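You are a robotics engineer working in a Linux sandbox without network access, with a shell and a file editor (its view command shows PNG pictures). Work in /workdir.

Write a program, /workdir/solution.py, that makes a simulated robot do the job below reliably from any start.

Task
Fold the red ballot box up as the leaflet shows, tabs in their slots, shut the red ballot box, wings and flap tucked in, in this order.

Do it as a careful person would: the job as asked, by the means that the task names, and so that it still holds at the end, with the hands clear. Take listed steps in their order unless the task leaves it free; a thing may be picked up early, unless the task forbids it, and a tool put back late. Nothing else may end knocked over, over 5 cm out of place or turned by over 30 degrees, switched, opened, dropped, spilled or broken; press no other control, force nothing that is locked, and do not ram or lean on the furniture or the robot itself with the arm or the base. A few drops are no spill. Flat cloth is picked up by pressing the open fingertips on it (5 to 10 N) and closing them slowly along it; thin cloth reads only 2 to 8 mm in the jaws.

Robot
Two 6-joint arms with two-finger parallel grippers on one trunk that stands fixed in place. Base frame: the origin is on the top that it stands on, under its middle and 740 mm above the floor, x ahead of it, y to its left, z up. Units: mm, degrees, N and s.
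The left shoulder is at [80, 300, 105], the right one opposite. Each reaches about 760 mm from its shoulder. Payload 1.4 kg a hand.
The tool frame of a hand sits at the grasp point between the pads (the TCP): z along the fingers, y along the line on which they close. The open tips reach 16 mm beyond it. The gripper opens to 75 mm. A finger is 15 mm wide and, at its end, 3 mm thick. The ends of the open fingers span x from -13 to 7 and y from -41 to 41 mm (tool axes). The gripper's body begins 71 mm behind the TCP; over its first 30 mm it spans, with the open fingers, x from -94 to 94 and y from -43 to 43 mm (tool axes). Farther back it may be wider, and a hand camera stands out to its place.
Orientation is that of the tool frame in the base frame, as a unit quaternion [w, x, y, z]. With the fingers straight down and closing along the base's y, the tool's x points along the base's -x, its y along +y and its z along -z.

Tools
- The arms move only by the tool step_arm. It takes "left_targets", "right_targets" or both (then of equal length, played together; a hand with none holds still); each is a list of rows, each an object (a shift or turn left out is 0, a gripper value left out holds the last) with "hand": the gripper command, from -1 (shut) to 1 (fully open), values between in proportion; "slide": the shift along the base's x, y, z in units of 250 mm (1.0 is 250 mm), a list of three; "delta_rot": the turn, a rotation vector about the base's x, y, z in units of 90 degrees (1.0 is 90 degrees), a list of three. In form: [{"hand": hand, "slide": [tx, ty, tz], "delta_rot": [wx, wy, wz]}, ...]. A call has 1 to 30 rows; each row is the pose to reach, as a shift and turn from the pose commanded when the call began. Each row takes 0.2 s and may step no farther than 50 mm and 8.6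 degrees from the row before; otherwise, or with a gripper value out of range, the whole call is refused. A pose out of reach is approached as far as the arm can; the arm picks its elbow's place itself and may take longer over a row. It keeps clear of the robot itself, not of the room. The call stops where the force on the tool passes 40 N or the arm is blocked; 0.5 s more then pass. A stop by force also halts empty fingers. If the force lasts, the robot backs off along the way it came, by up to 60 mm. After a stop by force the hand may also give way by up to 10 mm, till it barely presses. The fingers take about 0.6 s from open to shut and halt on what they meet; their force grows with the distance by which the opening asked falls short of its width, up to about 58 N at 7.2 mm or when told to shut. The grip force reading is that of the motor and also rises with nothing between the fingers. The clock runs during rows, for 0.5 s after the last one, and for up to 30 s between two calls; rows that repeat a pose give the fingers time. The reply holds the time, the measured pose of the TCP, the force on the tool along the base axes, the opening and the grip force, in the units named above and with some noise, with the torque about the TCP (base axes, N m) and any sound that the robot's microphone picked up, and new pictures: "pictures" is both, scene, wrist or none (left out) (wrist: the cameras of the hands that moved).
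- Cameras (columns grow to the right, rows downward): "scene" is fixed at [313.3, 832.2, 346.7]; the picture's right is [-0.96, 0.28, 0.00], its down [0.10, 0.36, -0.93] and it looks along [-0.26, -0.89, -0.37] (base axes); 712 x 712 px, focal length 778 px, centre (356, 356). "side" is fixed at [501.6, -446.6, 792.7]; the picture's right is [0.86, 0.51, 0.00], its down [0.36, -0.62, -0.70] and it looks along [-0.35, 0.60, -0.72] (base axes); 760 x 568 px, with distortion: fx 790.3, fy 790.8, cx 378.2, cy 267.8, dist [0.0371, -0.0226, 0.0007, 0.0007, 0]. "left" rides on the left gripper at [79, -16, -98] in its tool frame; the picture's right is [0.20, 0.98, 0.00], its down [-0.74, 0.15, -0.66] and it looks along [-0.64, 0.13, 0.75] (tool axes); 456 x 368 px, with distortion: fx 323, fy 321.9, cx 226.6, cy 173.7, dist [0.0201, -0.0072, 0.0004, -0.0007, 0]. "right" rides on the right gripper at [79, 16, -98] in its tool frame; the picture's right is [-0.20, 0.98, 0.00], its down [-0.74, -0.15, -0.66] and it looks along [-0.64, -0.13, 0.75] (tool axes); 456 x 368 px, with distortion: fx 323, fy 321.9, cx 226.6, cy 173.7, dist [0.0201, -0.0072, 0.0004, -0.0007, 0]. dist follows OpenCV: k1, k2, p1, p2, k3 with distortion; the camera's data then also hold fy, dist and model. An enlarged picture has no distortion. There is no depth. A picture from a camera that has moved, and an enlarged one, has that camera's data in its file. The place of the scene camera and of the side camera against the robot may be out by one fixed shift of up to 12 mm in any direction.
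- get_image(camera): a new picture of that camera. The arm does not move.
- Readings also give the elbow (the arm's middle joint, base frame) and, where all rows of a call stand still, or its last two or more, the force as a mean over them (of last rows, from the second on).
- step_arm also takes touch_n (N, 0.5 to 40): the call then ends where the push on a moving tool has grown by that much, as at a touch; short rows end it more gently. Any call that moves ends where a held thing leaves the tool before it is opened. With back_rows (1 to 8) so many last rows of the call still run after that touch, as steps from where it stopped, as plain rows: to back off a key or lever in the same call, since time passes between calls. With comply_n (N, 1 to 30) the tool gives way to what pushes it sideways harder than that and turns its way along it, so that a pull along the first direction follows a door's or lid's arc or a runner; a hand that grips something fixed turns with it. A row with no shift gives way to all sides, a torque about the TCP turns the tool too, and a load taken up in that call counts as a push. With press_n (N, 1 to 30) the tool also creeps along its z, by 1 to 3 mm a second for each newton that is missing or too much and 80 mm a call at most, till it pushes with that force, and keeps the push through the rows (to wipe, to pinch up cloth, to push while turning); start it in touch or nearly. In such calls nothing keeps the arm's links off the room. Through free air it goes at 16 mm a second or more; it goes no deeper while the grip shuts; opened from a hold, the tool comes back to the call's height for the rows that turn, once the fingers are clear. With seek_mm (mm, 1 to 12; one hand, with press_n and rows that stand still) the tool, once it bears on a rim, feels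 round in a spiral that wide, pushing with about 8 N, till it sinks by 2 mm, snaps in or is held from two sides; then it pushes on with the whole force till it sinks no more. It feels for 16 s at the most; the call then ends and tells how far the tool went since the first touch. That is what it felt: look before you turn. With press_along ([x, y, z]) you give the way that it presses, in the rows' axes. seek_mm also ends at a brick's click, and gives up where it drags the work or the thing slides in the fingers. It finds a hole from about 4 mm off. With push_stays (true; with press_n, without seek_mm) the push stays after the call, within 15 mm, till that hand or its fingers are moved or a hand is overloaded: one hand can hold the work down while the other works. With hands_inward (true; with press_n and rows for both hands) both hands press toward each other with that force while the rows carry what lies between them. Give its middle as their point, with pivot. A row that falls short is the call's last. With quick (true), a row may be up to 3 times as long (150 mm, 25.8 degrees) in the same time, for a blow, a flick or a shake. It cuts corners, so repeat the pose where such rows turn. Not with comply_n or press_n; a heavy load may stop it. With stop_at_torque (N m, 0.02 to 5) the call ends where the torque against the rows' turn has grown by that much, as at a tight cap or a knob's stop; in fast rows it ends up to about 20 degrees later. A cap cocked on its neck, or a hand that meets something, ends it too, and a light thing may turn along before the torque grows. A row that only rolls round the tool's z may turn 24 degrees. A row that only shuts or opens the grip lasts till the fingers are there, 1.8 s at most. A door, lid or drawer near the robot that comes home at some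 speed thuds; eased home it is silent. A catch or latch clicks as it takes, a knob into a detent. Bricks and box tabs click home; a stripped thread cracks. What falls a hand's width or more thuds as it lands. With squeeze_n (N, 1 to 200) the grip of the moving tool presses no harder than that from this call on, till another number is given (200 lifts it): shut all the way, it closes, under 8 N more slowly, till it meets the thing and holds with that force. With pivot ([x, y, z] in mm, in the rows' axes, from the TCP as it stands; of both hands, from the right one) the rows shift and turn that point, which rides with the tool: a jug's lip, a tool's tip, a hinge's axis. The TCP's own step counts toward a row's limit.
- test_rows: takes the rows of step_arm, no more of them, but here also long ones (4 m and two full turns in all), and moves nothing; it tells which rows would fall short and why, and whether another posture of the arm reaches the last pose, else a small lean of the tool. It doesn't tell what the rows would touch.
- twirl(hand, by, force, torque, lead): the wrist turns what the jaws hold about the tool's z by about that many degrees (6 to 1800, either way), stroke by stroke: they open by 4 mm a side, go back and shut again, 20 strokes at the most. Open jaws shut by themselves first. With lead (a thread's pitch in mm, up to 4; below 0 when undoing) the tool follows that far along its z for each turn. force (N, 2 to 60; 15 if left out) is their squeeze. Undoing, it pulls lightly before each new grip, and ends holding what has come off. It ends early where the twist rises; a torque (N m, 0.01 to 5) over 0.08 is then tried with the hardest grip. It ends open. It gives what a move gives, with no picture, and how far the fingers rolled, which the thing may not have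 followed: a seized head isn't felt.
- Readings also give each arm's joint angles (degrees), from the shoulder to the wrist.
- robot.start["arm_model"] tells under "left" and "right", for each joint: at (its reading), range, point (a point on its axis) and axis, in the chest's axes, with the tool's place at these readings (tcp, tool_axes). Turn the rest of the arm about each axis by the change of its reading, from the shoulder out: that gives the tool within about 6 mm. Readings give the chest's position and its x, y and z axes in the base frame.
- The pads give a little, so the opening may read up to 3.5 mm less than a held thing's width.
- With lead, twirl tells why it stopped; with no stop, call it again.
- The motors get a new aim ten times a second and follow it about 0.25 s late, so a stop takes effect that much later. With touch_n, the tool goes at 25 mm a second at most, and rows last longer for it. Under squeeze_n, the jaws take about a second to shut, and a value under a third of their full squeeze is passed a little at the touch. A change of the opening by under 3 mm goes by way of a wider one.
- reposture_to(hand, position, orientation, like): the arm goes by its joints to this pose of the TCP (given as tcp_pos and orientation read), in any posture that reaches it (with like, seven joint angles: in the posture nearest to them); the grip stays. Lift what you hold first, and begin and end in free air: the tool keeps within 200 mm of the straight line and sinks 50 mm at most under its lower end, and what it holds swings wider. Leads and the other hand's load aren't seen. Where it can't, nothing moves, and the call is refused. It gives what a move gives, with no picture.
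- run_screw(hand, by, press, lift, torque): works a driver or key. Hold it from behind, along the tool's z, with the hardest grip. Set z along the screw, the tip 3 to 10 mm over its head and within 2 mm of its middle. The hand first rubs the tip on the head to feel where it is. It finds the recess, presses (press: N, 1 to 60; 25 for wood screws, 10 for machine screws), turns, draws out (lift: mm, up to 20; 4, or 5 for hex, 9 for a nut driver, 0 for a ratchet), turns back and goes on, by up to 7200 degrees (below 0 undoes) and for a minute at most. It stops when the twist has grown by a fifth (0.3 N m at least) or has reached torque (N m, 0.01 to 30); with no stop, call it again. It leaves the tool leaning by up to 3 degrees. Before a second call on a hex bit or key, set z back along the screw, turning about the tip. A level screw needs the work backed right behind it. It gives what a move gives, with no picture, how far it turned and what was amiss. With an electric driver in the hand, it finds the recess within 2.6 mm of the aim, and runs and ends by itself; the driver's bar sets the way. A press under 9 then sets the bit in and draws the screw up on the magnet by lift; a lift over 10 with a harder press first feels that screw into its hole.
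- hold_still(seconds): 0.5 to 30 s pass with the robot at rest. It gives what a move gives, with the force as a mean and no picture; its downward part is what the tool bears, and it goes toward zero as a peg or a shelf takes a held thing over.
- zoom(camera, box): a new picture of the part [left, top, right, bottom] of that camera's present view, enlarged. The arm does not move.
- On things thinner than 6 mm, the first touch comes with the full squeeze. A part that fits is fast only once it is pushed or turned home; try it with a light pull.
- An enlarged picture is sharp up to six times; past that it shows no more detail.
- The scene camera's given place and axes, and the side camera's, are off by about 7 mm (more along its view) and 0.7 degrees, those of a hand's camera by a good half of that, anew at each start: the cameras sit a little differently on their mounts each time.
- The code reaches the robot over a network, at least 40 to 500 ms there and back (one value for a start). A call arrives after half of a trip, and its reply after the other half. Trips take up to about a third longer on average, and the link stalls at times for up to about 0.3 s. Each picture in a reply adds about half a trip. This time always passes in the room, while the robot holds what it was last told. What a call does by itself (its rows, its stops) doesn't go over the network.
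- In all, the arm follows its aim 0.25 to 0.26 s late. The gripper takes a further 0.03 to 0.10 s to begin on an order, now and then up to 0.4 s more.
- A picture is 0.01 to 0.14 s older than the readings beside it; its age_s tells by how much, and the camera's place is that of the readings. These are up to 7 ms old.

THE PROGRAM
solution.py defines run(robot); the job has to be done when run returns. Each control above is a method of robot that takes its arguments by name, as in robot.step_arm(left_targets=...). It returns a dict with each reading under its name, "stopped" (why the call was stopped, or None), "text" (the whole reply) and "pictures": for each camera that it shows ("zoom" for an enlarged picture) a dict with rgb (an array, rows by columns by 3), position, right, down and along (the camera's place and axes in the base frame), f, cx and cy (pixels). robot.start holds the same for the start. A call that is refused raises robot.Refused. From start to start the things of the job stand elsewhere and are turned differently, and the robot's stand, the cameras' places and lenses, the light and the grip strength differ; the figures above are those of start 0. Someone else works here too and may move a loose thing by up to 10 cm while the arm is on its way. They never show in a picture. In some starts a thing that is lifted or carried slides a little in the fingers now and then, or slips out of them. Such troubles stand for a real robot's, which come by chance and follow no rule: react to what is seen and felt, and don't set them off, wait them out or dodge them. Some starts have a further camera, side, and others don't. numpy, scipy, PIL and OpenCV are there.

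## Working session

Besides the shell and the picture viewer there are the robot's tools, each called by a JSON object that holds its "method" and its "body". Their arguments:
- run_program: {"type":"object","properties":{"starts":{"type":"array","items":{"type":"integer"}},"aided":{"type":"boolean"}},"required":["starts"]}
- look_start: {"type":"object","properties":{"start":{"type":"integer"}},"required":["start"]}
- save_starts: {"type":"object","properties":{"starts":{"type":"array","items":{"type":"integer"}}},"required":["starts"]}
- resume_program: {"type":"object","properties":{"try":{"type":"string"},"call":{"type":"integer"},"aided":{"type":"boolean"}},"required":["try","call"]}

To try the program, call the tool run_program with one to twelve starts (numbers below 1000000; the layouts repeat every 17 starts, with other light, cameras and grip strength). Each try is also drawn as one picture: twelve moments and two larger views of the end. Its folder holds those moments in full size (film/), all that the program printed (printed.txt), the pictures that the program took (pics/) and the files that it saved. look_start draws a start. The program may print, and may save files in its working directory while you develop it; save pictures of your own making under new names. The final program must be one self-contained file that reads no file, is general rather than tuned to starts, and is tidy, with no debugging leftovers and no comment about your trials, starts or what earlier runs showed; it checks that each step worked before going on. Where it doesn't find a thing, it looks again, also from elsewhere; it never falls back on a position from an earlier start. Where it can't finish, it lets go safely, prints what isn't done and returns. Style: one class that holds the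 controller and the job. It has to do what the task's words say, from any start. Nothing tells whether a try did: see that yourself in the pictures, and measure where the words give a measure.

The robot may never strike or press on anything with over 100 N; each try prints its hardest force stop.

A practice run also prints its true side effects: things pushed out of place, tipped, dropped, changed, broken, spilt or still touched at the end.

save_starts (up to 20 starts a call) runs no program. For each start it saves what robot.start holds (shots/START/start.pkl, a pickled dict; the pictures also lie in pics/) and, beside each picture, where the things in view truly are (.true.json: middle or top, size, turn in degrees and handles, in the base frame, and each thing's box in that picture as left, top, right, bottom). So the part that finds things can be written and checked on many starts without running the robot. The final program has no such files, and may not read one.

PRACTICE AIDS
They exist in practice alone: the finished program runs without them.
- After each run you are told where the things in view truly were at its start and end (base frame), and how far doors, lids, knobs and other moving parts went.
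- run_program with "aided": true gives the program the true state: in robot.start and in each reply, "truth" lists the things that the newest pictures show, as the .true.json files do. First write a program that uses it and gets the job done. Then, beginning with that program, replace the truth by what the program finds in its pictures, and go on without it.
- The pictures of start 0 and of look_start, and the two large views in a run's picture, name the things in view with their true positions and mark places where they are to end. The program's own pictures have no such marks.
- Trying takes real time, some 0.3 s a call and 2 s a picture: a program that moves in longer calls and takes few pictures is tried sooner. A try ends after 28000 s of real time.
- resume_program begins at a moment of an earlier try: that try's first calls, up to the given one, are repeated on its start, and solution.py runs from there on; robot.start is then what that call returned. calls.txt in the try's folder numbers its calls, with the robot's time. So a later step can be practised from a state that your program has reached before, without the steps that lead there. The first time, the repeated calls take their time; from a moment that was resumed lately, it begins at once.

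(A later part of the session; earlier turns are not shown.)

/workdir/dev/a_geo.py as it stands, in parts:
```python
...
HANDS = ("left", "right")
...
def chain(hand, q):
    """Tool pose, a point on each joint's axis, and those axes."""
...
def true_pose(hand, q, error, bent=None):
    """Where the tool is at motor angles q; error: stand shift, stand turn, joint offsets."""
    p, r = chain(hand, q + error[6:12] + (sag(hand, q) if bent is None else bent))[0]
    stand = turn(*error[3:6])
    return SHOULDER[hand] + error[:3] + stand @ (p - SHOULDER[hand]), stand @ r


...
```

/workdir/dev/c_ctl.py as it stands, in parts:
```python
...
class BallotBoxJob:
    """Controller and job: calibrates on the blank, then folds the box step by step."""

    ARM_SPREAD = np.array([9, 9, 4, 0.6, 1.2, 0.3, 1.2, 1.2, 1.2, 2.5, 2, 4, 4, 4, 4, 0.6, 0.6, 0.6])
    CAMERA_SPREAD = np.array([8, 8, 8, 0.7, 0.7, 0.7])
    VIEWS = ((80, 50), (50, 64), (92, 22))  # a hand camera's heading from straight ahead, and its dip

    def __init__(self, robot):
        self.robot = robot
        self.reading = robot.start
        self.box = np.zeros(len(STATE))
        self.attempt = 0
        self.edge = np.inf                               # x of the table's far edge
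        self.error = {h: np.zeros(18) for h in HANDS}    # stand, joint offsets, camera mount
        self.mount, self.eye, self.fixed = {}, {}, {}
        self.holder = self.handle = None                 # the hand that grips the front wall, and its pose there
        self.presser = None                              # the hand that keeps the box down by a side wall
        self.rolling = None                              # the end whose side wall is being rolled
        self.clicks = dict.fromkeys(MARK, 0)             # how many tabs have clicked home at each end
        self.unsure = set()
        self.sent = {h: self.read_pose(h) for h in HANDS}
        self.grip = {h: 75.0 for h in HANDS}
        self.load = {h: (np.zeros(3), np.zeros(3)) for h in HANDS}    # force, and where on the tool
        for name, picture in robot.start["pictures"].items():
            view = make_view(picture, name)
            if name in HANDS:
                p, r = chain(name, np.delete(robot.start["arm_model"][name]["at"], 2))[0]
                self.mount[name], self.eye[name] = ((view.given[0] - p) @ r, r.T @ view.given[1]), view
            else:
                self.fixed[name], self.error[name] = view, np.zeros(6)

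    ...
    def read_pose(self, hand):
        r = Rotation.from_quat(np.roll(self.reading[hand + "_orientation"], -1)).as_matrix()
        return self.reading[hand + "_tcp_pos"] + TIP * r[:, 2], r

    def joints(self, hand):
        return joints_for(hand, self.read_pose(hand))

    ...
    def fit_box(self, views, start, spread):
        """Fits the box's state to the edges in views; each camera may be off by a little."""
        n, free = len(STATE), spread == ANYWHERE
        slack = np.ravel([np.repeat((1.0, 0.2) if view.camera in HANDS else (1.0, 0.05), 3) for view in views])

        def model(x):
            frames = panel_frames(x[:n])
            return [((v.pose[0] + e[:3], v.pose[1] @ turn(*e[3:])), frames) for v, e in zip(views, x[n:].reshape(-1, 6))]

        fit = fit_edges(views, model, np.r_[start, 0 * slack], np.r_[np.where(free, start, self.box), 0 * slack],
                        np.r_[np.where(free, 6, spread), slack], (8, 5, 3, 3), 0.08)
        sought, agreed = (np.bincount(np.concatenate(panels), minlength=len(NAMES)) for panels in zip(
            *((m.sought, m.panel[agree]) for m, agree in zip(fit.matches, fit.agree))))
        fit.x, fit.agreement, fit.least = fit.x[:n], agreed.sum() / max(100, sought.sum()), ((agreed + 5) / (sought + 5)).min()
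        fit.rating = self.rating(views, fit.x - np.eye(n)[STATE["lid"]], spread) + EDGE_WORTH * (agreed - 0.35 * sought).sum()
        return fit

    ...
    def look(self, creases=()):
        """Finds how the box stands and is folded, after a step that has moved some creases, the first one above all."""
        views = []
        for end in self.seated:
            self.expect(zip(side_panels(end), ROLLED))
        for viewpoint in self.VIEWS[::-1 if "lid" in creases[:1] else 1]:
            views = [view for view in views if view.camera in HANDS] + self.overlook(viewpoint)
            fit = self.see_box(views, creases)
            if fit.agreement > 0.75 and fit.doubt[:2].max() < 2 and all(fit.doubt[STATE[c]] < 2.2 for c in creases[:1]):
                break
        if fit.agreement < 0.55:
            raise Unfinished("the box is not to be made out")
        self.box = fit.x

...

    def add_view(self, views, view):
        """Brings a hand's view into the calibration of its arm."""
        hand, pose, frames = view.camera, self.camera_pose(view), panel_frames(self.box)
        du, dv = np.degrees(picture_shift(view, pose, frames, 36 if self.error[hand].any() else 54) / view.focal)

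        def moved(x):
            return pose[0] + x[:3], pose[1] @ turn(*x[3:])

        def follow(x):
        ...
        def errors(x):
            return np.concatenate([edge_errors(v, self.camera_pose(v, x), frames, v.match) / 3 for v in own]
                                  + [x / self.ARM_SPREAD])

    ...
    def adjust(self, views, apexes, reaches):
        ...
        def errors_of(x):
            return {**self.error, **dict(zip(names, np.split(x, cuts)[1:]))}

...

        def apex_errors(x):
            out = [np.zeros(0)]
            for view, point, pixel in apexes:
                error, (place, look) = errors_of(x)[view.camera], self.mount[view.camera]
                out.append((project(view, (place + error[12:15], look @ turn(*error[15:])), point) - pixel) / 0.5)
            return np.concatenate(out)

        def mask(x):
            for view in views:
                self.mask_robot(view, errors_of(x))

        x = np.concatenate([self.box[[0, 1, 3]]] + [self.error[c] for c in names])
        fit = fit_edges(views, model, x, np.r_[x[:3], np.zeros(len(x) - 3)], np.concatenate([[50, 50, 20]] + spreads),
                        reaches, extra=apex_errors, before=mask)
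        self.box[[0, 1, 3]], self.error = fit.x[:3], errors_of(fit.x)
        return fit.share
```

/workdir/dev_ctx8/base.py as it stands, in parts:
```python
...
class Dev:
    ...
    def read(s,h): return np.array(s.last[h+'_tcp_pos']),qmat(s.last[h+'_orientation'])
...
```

```bash
cd /workdir; cat /tmp/t5.py; cat dev/b_vis.py
```

```text
import sys;sys.path.insert(0,'/workdir/dev')
from data import *
from multiprocessing import Pool
cv2.setNumThreads(1)
mode=sys.argv[2] if len(sys.argv)>2 else 'x';TH=float(sys.argv[3]) if len(sys.argv)>3 else 1
def one(a):
    d=load(*a);s=d.s;views=[v for v in d.views if v.camera not in(d.holder,d.presser)]
    if 'h' in mode: views=[v for v in views if v.camera in HANDS]
    if 's' in mode: views=[v for v in views if v.camera!='side']
    rnd=np.random.default_rng(int(d.name[-3:]))
    if 'back' in d.creases and 'front' in d.creases: d.creases=d.creases+['lid','back ear+','back ear-']
    if 'p' in mode:
        a=rnd.uniform(0,360);s.box[:2]+=100*np.array([cosd(a),sind(a)]);s.box[3]+=rnd.uniform(-25,25)
    if 'w' in mode or 'u' in mode:
        opts={n:v for n,v in {'front':79,'back':85,'front ear+':86,'front ear-':86,'back ear+':86,'back ear-':86,'outer+':42,'outer-':42,'wing+':88,'wing-':88,'flap':55,'lid':44}.items() if s.spread([n])[STATE[n]]>20 and (n in('front','back') or d.true[STATE['back']]>50) and (n!='lid' or d.true[STATE['flap']]>30)}
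        n=rnd.choice(list(opts));s.box[STATE[n]]=opts[n] if d.true[STATE[n]]<20 else 0 if n!='back' else 50
        d.creases=([n] if 'w' in mode else [])+list(d.creases);d.name+=':'+short(n)
    t=time.time();f=s.see_box(views,d.creases);e=f.x-d.true;e[3]=(e[3]+180)%360-180
    for end in '+-':
        i,j=STATE['top'+end],STATE['inner'+end];e[i]+=e[j];e[j]=0
    bad=[];sure=f.agreement>.75 and f.doubt[:2].max()<2 and all(f.doubt[STATE[c]]<2.2 for c in d.creases[:1])
    th=TH*np.r_[4,4,9,1.5,9,9,np.full(len(e)-6,4.)];th[STATE['back']]=2.5*TH
    return e,f"{d.name[5:]} {[short(c) for c in d.creases]} ag{f.agreement:.2f} | "+' '.join(f'{short(n) if n in NAMES else n}={e[i]:.0f}({f.doubt[i]:.1f})' for n,i in STATE.items() if abs(e[i])>th[i])+(' SURE' if sure else ''),(abs(e)>th).any() or bad,f.agreement,time.time()-t,sure
with Pool(2) as p: R=p.map(one,list(looks(sys.argv[1])))
for e,t,b,*_ in R:
    if b: print(t)
E=np.array([r[0] for r in R]);print(mode,len(R),' '.join(f'{short(n) if n in NAMES else n}={E[:,i].std():.1f}' for n,i in STATE.items() if E[:,i].std()),'agree',np.round(np.percentile([r[3] for r in R],[0,5,25,50]),2).tolist(),'unsure',sum(not r[5] for r in R),'time',np.percentile([r[4] for r in R],[50,100]))
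# ---------------------------------------------------------------- pictures
# A camera pose is (place, axes with the columns right, down, along).

RED = 0.2  # share of red above which a pixel is card
EDGE_WORTH = 30  # a sample of an edge that is found counts as much as so many square millimetres of red


def make_view(picture, camera):
    image = cv2.GaussianBlur(picture["rgb"].astype(np.float32), (0, 0), 0.7)
    excess = image[..., 0] - (image[..., 1] + image[..., 2]) / 2
    u, _, v = np.linalg.svd(np.array([picture["right"], picture["down"], picture["along"]], float).T)
    return SimpleNamespace(
        camera=camera, rgb=picture["rgb"], excess=excess, red=excess / (image.sum(2) + 12),
        given=(np.array(picture["position"], float), u @ v), size=np.array(excess.shape[::-1]),
        focal=np.array([picture["f"], picture.get("fy", picture["f"])]),
        centre=np.array([picture["cx"], picture["cy"]]) - 0.5, lens=picture.get("dist"), rods=[], hands=[])


def project(view, pose, points):
    local = (points - pose[0]) @ pose[1]
    x, y = (np.clip(local[..., k] / np.maximum(local[..., 2], 1e-3), -1.6, 1.6) for k in (0, 1))
    if view.lens is not None:
        k1, k2, p1, p2 = view.lens[:4]
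        rr = x * x + y * y
        grow = 1 + k1 * rr + k2 * rr * rr
        x, y = (x * grow + 2 * p1 * x * y + p2 * (rr + 2 * x * x), y * grow + p1 * (rr + 2 * y * y) + 2 * p2 * x * y)
    return np.stack([x, y], -1) * view.focal + view.centre


def sample(image, pixels):
    return cv2.remap(image, pixels[..., 0].astype(np.float32), pixels[..., 1].astype(np.float32),
                     cv2.INTER_LINEAR, borderMode=cv2.BORDER_REPLICATE)


def in_picture(view, pixels, margin=3):
    return ((pixels > margin) & (pixels < view.size - 1 - margin)).all(-1)


def behind_robot(view, origin, points):
    """Which points the robot hides from a camera at origin."""
    hidden = np.zeros(len(points), bool)
    for a, b, size in view.rods:
        hidden |= rod_distance(origin, points, np.asarray(a, float), np.asarray(b, float)) < size
    for (p, r), opening, margin in view.hands:
        o, d = (origin - p) @ r, (points - origin) @ r
        parts = [(PALM_HULL, o, d)] + [(hull, o * [1, s, 1] - [0, opening / 2, 0], d * [1, s, 1])
                                       for hull in FINGER_HULLS for s in (1, -1)]
        for hull, start, rays in parts:
            slope = rays @ hull[:, :3].T
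            t = -(hull[:, :3] @ start + hull[:, 3] - margin) / np.where(abs(slope) < 1e-9, 1e-9, slope)
            hidden |= np.where(slope < 0, t, 0).max(1).clip(0) < np.where(slope >= 0, t, 1).min(1).clip(None, 1)
    return hidden


def silhouette(view, pose, frames, rim=RIM):
    """Visible samples of the card's edges: panel, flat point, pixel, outward normal, and which lie before more card.

    Of those only the cut ones show, as pale lines."""
    r, p = frames
    panel, origin, rays = rim[:, 0].astype(int), pose[0], placed(frames, rim) - pose[0]
    far, facing = np.linalg.norm(rays, axis=1), -np.sign((rays * r[panel, :, 2]).sum(1))
    along, pixel = np.einsum("nij,nj->ni", r[panel, :, :2], rim[:, 3:5]), far / view.focal[0]
    outward = np.cross(rays, along) * facing[:, None]
    outward /= np.linalg.norm(outward, axis=1)[:, None] + 1e-9
    slant = (outward * r[panel, :, 2]).sum(1) * facing  # below zero where the card's thickness shows
    keep = in_picture(view, project(view, pose, origin + rays)) & (rays @ pose[1][:, 2] > 20)
    inner = np.isfinite(first_hit(frames, origin, rays + outward * (1 + 2.5 * pixel.clip(1))[:, None]))
    keep &= np.where(inner, (rim[:, 5] > 0) & (slant * 2 * HALF < -1.2 * pixel), abs(slant) < 0.998)
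    keep[keep] = first_hit(frames, origin, (rays - 0.3 * outward)[keep], panel[keep]) > (1 - np.where(inner, 1, 6) / far)[keep]
    keep[keep] = ~behind_robot(view, origin, origin + rays[keep])
    lift = HALF * facing * ~inner * np.where(rim[:, 5] > 0, 1, np.sign(slant))  # the card's thickness is red at a crease
    points = (origin + rays + r[panel, :, 2] * lift[:, None])[keep]
    pixels = project(view, pose, points)
    normals = project(view, pose, points + outward[keep]) - pixels
    return SimpleNamespace(panel=panel[keep], flat=np.column_stack([rim[:, 1:3], lift])[keep], pixels=pixels,
                           normals=normals / (np.linalg.norm(normals, axis=1)[:, None] + 1e-9), inner=inner[keep])


def match_edges(view, pose, frames, reach, rim=RIM):
    """Pairs the edges with steps from red to not red, or with pale lines in the red, within reach pixels."""
    edge = silhouette(view, pose, frames, rim)
    found, offset = np.zeros(len(edge.panel), bool), np.zeros(len(edge.panel))
    if len(edge.panel):
        t = np.arange(-reach - 4, reach + 4.01, 0.5)
        line = edge.pixels[:, None] + edge.normals[:, None] * t[None, :, None]
        excess, red, seen, t = sample(view.excess, line), sample(view.red, line), in_picture(view, line, 0), t[8:-8]
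        step = excess[:, 6:-10] - excess[:, 10:-6]
        flanks = np.minimum(red[:, :-16], red[:, 16:])
        pale = 60 * (flanks - (red[:, 7:-9] + red[:, 9:-7]) / 2)
        step, clear = np.where(edge.inner[:, None], (pale, flanks > RED), (step, (red[:, 2:-14] > RED) & (red[:, 14:-2] < RED)))
        score = clear * seen[:, 2:-14] * seen[:, 14:-2] * step * np.exp(-0.5 * (t / reach) ** 2)
        row, best = np.arange(len(edge.panel)), score.argmax(1).clip(1, len(t) - 2)
        a, b, c = (step[row, best + k] for k in (-1, 0, 1))
        offset = t[best] + np.clip(0.25 * (a - c) / np.minimum(a - 2 * b + c, -1e-6), -0.5, 0.5)
        found = score[row, best] > 4
    return SimpleNamespace(panel=edge.panel[found], flat=edge.flat[found], normals=edge.normals[found], sought=edge.panel,
                           inner=edge.inner[found], offset=offset[found],
                           pixels=(edge.pixels + edge.normals * offset[:, None])[found])


def edge_rating(view, pose, frames, rim, rest):
    """How well some of the card's edges are found, other than where the rest of them explain the picture."""
    match = match_edges(view, pose, frames, 4, rim)
    found = np.exp(-(match.offset / 3) ** 2)
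    if found.sum() > 2:
        others = np.vstack([silhouette(view, pose, frames, rest).pixels, [[-99, -99]]])
        found = np.where(cdist(match.pixels, others).min(1) < 3, 0.35, found)
    return EDGE_WORTH * (found.sum() - 0.35 * len(match.sought))


def red_votes(view, pose, middle):
    """For every other pixel the area that it stands for at the box: positive if red, else negative unless the robot hides it."""
    far, red = np.linalg.norm(middle - pose[0]), view.red[::2, ::2] > RED
    grid = np.stack(np.meshgrid(*(np.arange(3, n, 6) for n in view.size)), -1)
    rays = np.dstack([(grid - view.centre) / view.focal, np.ones(grid.shape[:2])]).reshape(-1, 3) @ pose[1].T
    hidden = behind_robot(view, pose[0], pose[0] + (far + 80) * rays).reshape(grid.shape[:2])
    hidden = cv2.resize(hidden.astype(np.float32), red.shape[::-1]) > 0
    thin = cv2.morphologyEx(red.astype(np.uint8), cv2.MORPH_CLOSE, np.ones((4, 4))) > 0
    return np.where(red | thin, 1, hidden - 1.0).astype(np.float32) * np.float32(2 * far / view.focal[0]) ** 2


def covered(view, pose, frames):
    """Which of every other pixel the card covers."""
    points = placed(frames, CORNERS)
    pixels, mask = np.int32(8 * project(view, pose, points)), np.zeros(view.red[::2, ::2].shape, np.uint8)
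    for i in np.setdiff1d(CORNERS[:, 0], CORNERS[(points - pose[0]) @ pose[1][:, 2] < 20, 0]):
        cv2.fillConvexPoly(mask, pixels[CORNERS[:, 0] == i], 1, shift=4)
    return mask > 0


def edge_errors(view, pose, frames, match):
    points = np.einsum("nij,nj->ni", frames[0][match.panel], match.flat) + frames[1][match.panel]
    return ((project(view, pose, points) - match.pixels) * match.normals).sum(1)


def fit_edges(views, model, x, prior, spread, reaches, trust=0.4, extra=None, before=None):
    """Robust least squares of x; model(x) gives (camera pose, panel frames) for each view."""
    x, free = np.array(x, float), np.flatnonzero(spread > 0)
    for reach in reaches:
        if before:
            before(x)
        matches = [match_edges(v, *m, reach) for v, m in zip(views, model(x))]

        def errors(y):
            return np.concatenate([edge_errors(v, *m, e) for v, m, e in zip(views, model(y), matches)]
                                  + [extra(y) if extra else []])

        base, count = errors(x), sum(len(m.panel) for m in matches)
        slope = np.column_stack([(errors(x + 0.02 * np.eye(len(x))[k]) - base) / 0.02 for k in free])
        change = np.zeros(len(free))
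        for _ in range(6):
            weight = trust / (1 + ((base + slope @ change) / max(1.0, reach / 3)) ** 2) ** 2
            weight[count:] = 1
            info = slope.T @ (slope * weight[:, None]) + np.diag(spread[free] ** -2.0)
            change = -np.linalg.solve(info, slope.T @ (weight * base) + (x - prior)[free] / spread[free] ** 2)
        x[free] += change
    doubt = np.zeros(len(x))
    doubt[free] = np.sqrt(np.diag(np.linalg.inv(info)))
    left = np.split((base + slope @ change)[:count], np.cumsum([len(m.panel) for m in matches])[:-1])
    return SimpleNamespace(x=x, doubt=doubt, matches=matches, agree=[abs(e) < 2 for e in left],
                           share=[(abs(e) < 2).sum() / max(1, len(m.sought)) for e, m in zip(left, matches)])


def picture_shift(view, pose, frames, span):
    """The shift in the picture that lays the outline best on the rim of the red."""
    edge = silhouette(view, pose, frames)
    pixels, normals = edge.pixels[~edge.inner], edge.normals[~edge.inner]
    if not len(pixels):
        return np.zeros(2)
    card = cv2.GaussianBlur((view.red > RED).astype(np.float32), (0, 0), 3)
    steps = np.arange(-span, span + 1, 3)
    shifts = np.stack(np.meshgrid(steps, steps), -1).reshape(-1, 1, 2)
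    score = (sample(card, pixels - 5 * normals + shifts) - sample(card, pixels + 5 * normals + shifts)).mean(1)
    return shifts[score.argmax(), 0]


def search_blank(views, poses, cell=4.0):
    """Place and yaw of the flat blank on the table, and how well it fits there."""
    xs, ys = np.arange(-500, 900, cell), np.arange(-800, 800, cell)
    points = np.stack([*np.meshgrid(xs, ys), np.full((len(ys), len(xs)), 2 * HALF)], -1)
    votes = np.zeros(points.shape[:2], np.float32)
    for view, pose in zip(views, poses):
        pixels = project(view, pose, points)
        red, seen = sample(view.red, pixels) > RED, in_picture(view, pixels) & ((points - pose[0]) @ pose[1][:, 2] > 50)
        seen[seen & ~red] = ~behind_robot(view, pose[0], points[seen & ~red])
        votes += seen * np.where(red, 1, -1)
    votes, half, best = votes.clip(-1, 1), int(330 / cell), (-np.inf, None)
    for yaw in range(0, 360, 3):
        shape = np.zeros((2 * half + 1,) * 2, np.float32)
        for _, _, _, outline in PANELS.values():
            cv2.fillConvexPoly(shape, np.int32(16 * (np.array(outline) @ turn(z=yaw)[:2, :2].T / cell + half)), 1,
                               shift=4)
        score = cv2.matchTemplate(votes, (2 * shape - cv2.dilate(shape, np.ones((9, 9)))) / shape.sum(), cv2.TM_CCORR)
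        row, column = np.unravel_index(score.argmax(), score.shape)
        if score.max() > best[0]:
            best = (float(score.max()), (xs[column + half], ys[row + half], yaw))
    return best


def finger_apex(view, guess, up):
    """Pixel of a dark fingertip in front of the red card, near a guess; None if it is not clear."""
    steps = np.arange(-26, 26, 0.25)
    across = np.array([-up[1], up[0]])
    patch = sample(view.excess, guess - steps[:, None, None] * up + steps[None, :, None] * across)
    dark = (patch < 0.5 * np.percentile(patch, 70)).astype(np.uint8)
    _, labels = cv2.connectedComponents(dark)
    if not 0.03 < dark.mean() < 0.45 or not labels[-1].any():
        return None
    rows, columns = np.nonzero(labels == np.bincount(labels[-1][labels[-1] > 0]).argmax())
    end = columns[rows < rows.min() + 14]
    if rows.min() == 0 or np.ptp(end) > 70:
        return None
    return guess - steps[rows.min()] * up + (steps[0] + 0.25 * end.mean()) * across
```

```bash
cd /workdir; python3 - <<'E'
p='dev/c_ctl.py';s=open(p).read()
s=s.replace("ARM_SPREAD = np.array([9, 9, 4, 0.6, 1.2, 0.3, 1.2, 1.2, 1.2, 2.5, 2, 4, 4, 4, 4, 0.6, 0.6, 0.6])","ARM_SPREAD = np.array([20, 12, 6, 0.4, 1.2, 0.2, 0.8, 0.8, 1.0, 3, 2, 4, 4, 4, 4, 0.6, 0.6, 0.6])")
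s=s.replace('''        self.sent = {h: self.read_pose(h) for h in HANDS}
        self.grip =''','''        self.sent = {h: self.read_pose(h) for h in HANDS}
        self.first_joints = {h: self.joints(h) for h in HANDS}
        self.grip =''')
s=s.replace('''    def add_view(self''','''    def misread(self, hand, error):
        """How far an arm's errors put the tool from its first reading, which is good to a few millimetres."""
        q = self.first_joints[hand]
        return (true_pose(hand, q, error)[0] - chain(hand, q)[0][0]) / 2

    def add_view(self''')
s=s.replace("+ [x / self.ARM_SPREAD])","+ [x / self.ARM_SPREAD, self.misread(hand, x)])")
s=s.replace('''        def apex_errors(x):
            out = [np.zeros(0)]
''','''        def tool_errors(x):
            out = [np.zeros(0)] + [self.misread(hand, errors_of(x)[hand]) for hand in HANDS if hand in names]
''').replace("extra=apex_errors","extra=tool_errors")
open(p,'w').write(s)
E
./mk; python3 /tmp/t5.py '058_start2[04]' s | tail -12; sed -i 's/np.repeat((1.0, 0.2) if view.camera in HANDS/np.repeat((2.5, 0.6) if view.camera in HANDS/; s/slack\], (8, 5, 3, 3), 0.08)/slack], (10, 6, 3, 3), 0.08)/' dev/c_ctl.py; ./mk;  python3 /tmp/t5.py '058_start2[04]' s | tail -12
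```

```text
24/202 [] ag0.84 | y=5(1.5) SURE
24/223 ['fe-'] ag0.80 | y=4(1.4)
24/246 [] ag0.84 | y=5(1.5) SURE
24/268 [] ag0.82 | y=6(1.6) SURE
24/311 ['o-'] ag0.72 | y=5(1.5) t-=4(2.5)
24/321 ['B'] ag0.82 | y=4(1.5) t-=5(2.4) SURE
24/352 ['o-', 't-', 'i-'] ag0.72 | P=8(1.8)
24/377 [] ag0.88 | y=-5(1.6) SURE
24/402 ['fe+'] ag0.75 | y=-6(1.1)
24/427 [] ag0.90 | y=-5(1.5) SURE
24/450 [] ag0.89 | y=-5(1.5) t+=4(2.6) SURE
s 45 x=0.8 y=2.7 yaw=0.2 F=2.3 B=0.5 L=0.6 P=1.4 fe+=1.2 be+=1.4 o+=0.8 t+=1.3 w+=0.5 fe-=1.1 be-=3.8 o-=1.0 t-=1.2 w-=0.6 agree [0.7, 0.72, 0.83, 0.9] unsure 7 time [ 1.9 35.9]
20/184 ['B', 'F', 'L', 'be+', 'be-', 'L', 'be+', 'be-'] ag0.89 | F=-10(1.4) be-=24(5.1) t-=23(5.9) SURE
24/163 ['B', 'F', 'L', 'be+', 'be-', 'L', 'be+', 'be-'] ag0.81 | F=-10(1.1) SURE
24/182 [] ag0.88 | y=6(1.7) SURE
24/321 ['B'] ag0.93 | t-=4(2.4) SURE
s 45 x=0.5 y=1.2 yaw=0.2 F=2.1 B=0.4 L=0.5 P=0.8 fe+=1.1 be+=1.1 o+=0.6 t+=0.9 w+=0.5 fe-=0.8 be-=3.6 o-=1.0 t-=3.3 w-=0.4 agree [0.81, 0.86, 0.91, 0.93] unsure 18 time [ 1.6 35.6]
```

```bash
cd /workdir; sed -i 's/fit.doubt\[:2\].max() < 2 and/fit.doubt[:2].max() < 2.8 and/' dev/c_ctl.py; sed -i 's/f.doubt\[:2\].max()<2 and/f.doubt[:2].max()<2.8 and/' /tmp/t5.py; ./mk; python3 /tmp/t5.py '058_start2[26]' s | tail -12;  python3 /tmp/t5.py '058_start2[26]' x | tail -12
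```

```text
22/163 ['B', 'F', 'L', 'be+', 'be-', 'L', 'be+', 'be-'] ag0.94 | be+=35(6.0) SURE
22/185 ['fe+'] ag0.89 | w-=-10(3.1) SURE
22/376 ['o+', 't+', 'i+'] ag0.87 | t-=4(2.5) SURE
26/473 ['P'] ag0.80 | P=-12(1.8) SURE
26/512 ['L', 'P'] ag0.85 | L=-5(0.8) SURE
26/519 ['L'] ag0.87 | P=-5(3.0) SURE
s 46 x=0.5 y=1.0 yaw=0.2 F=0.6 B=0.6 L=1.2 P=2.1 fe+=0.5 be+=5.1 o+=0.7 t+=0.7 w+=0.7 fe-=0.5 be-=0.7 o-=0.9 t-=1.3 w-=1.6 agree [0.8, 0.83, 0.88, 0.91] unsure 4 time [ 1.1 23.7]
22/163 ['B', 'F', 'L', 'be+', 'be-', 'L', 'be+', 'be-'] ag0.95 | be+=50(6.0) SURE
22/376 ['o+', 't+', 'i+'] ag0.88 | t-=4(2.5) SURE
26/161 ['B', 'F', 'L', 'be+', 'be-', 'L', 'be+', 'be-'] ag0.93 | F=-5(1.4) SURE
x 46 x=0.5 y=0.8 yaw=0.1 F=0.9 B=0.6 L=1.1 P=1.3 fe+=0.5 be+=7.3 o+=0.7 t+=0.8 w+=0.7 fe-=0.6 be-=0.8 o-=0.9 t-=1.3 w-=0.7 agree [0.83, 0.85, 0.88, 0.91] unsure 1 time [ 1.9 30. ]
```

```bash
cd /workdir; ./mk
```

```text
(no output)
```

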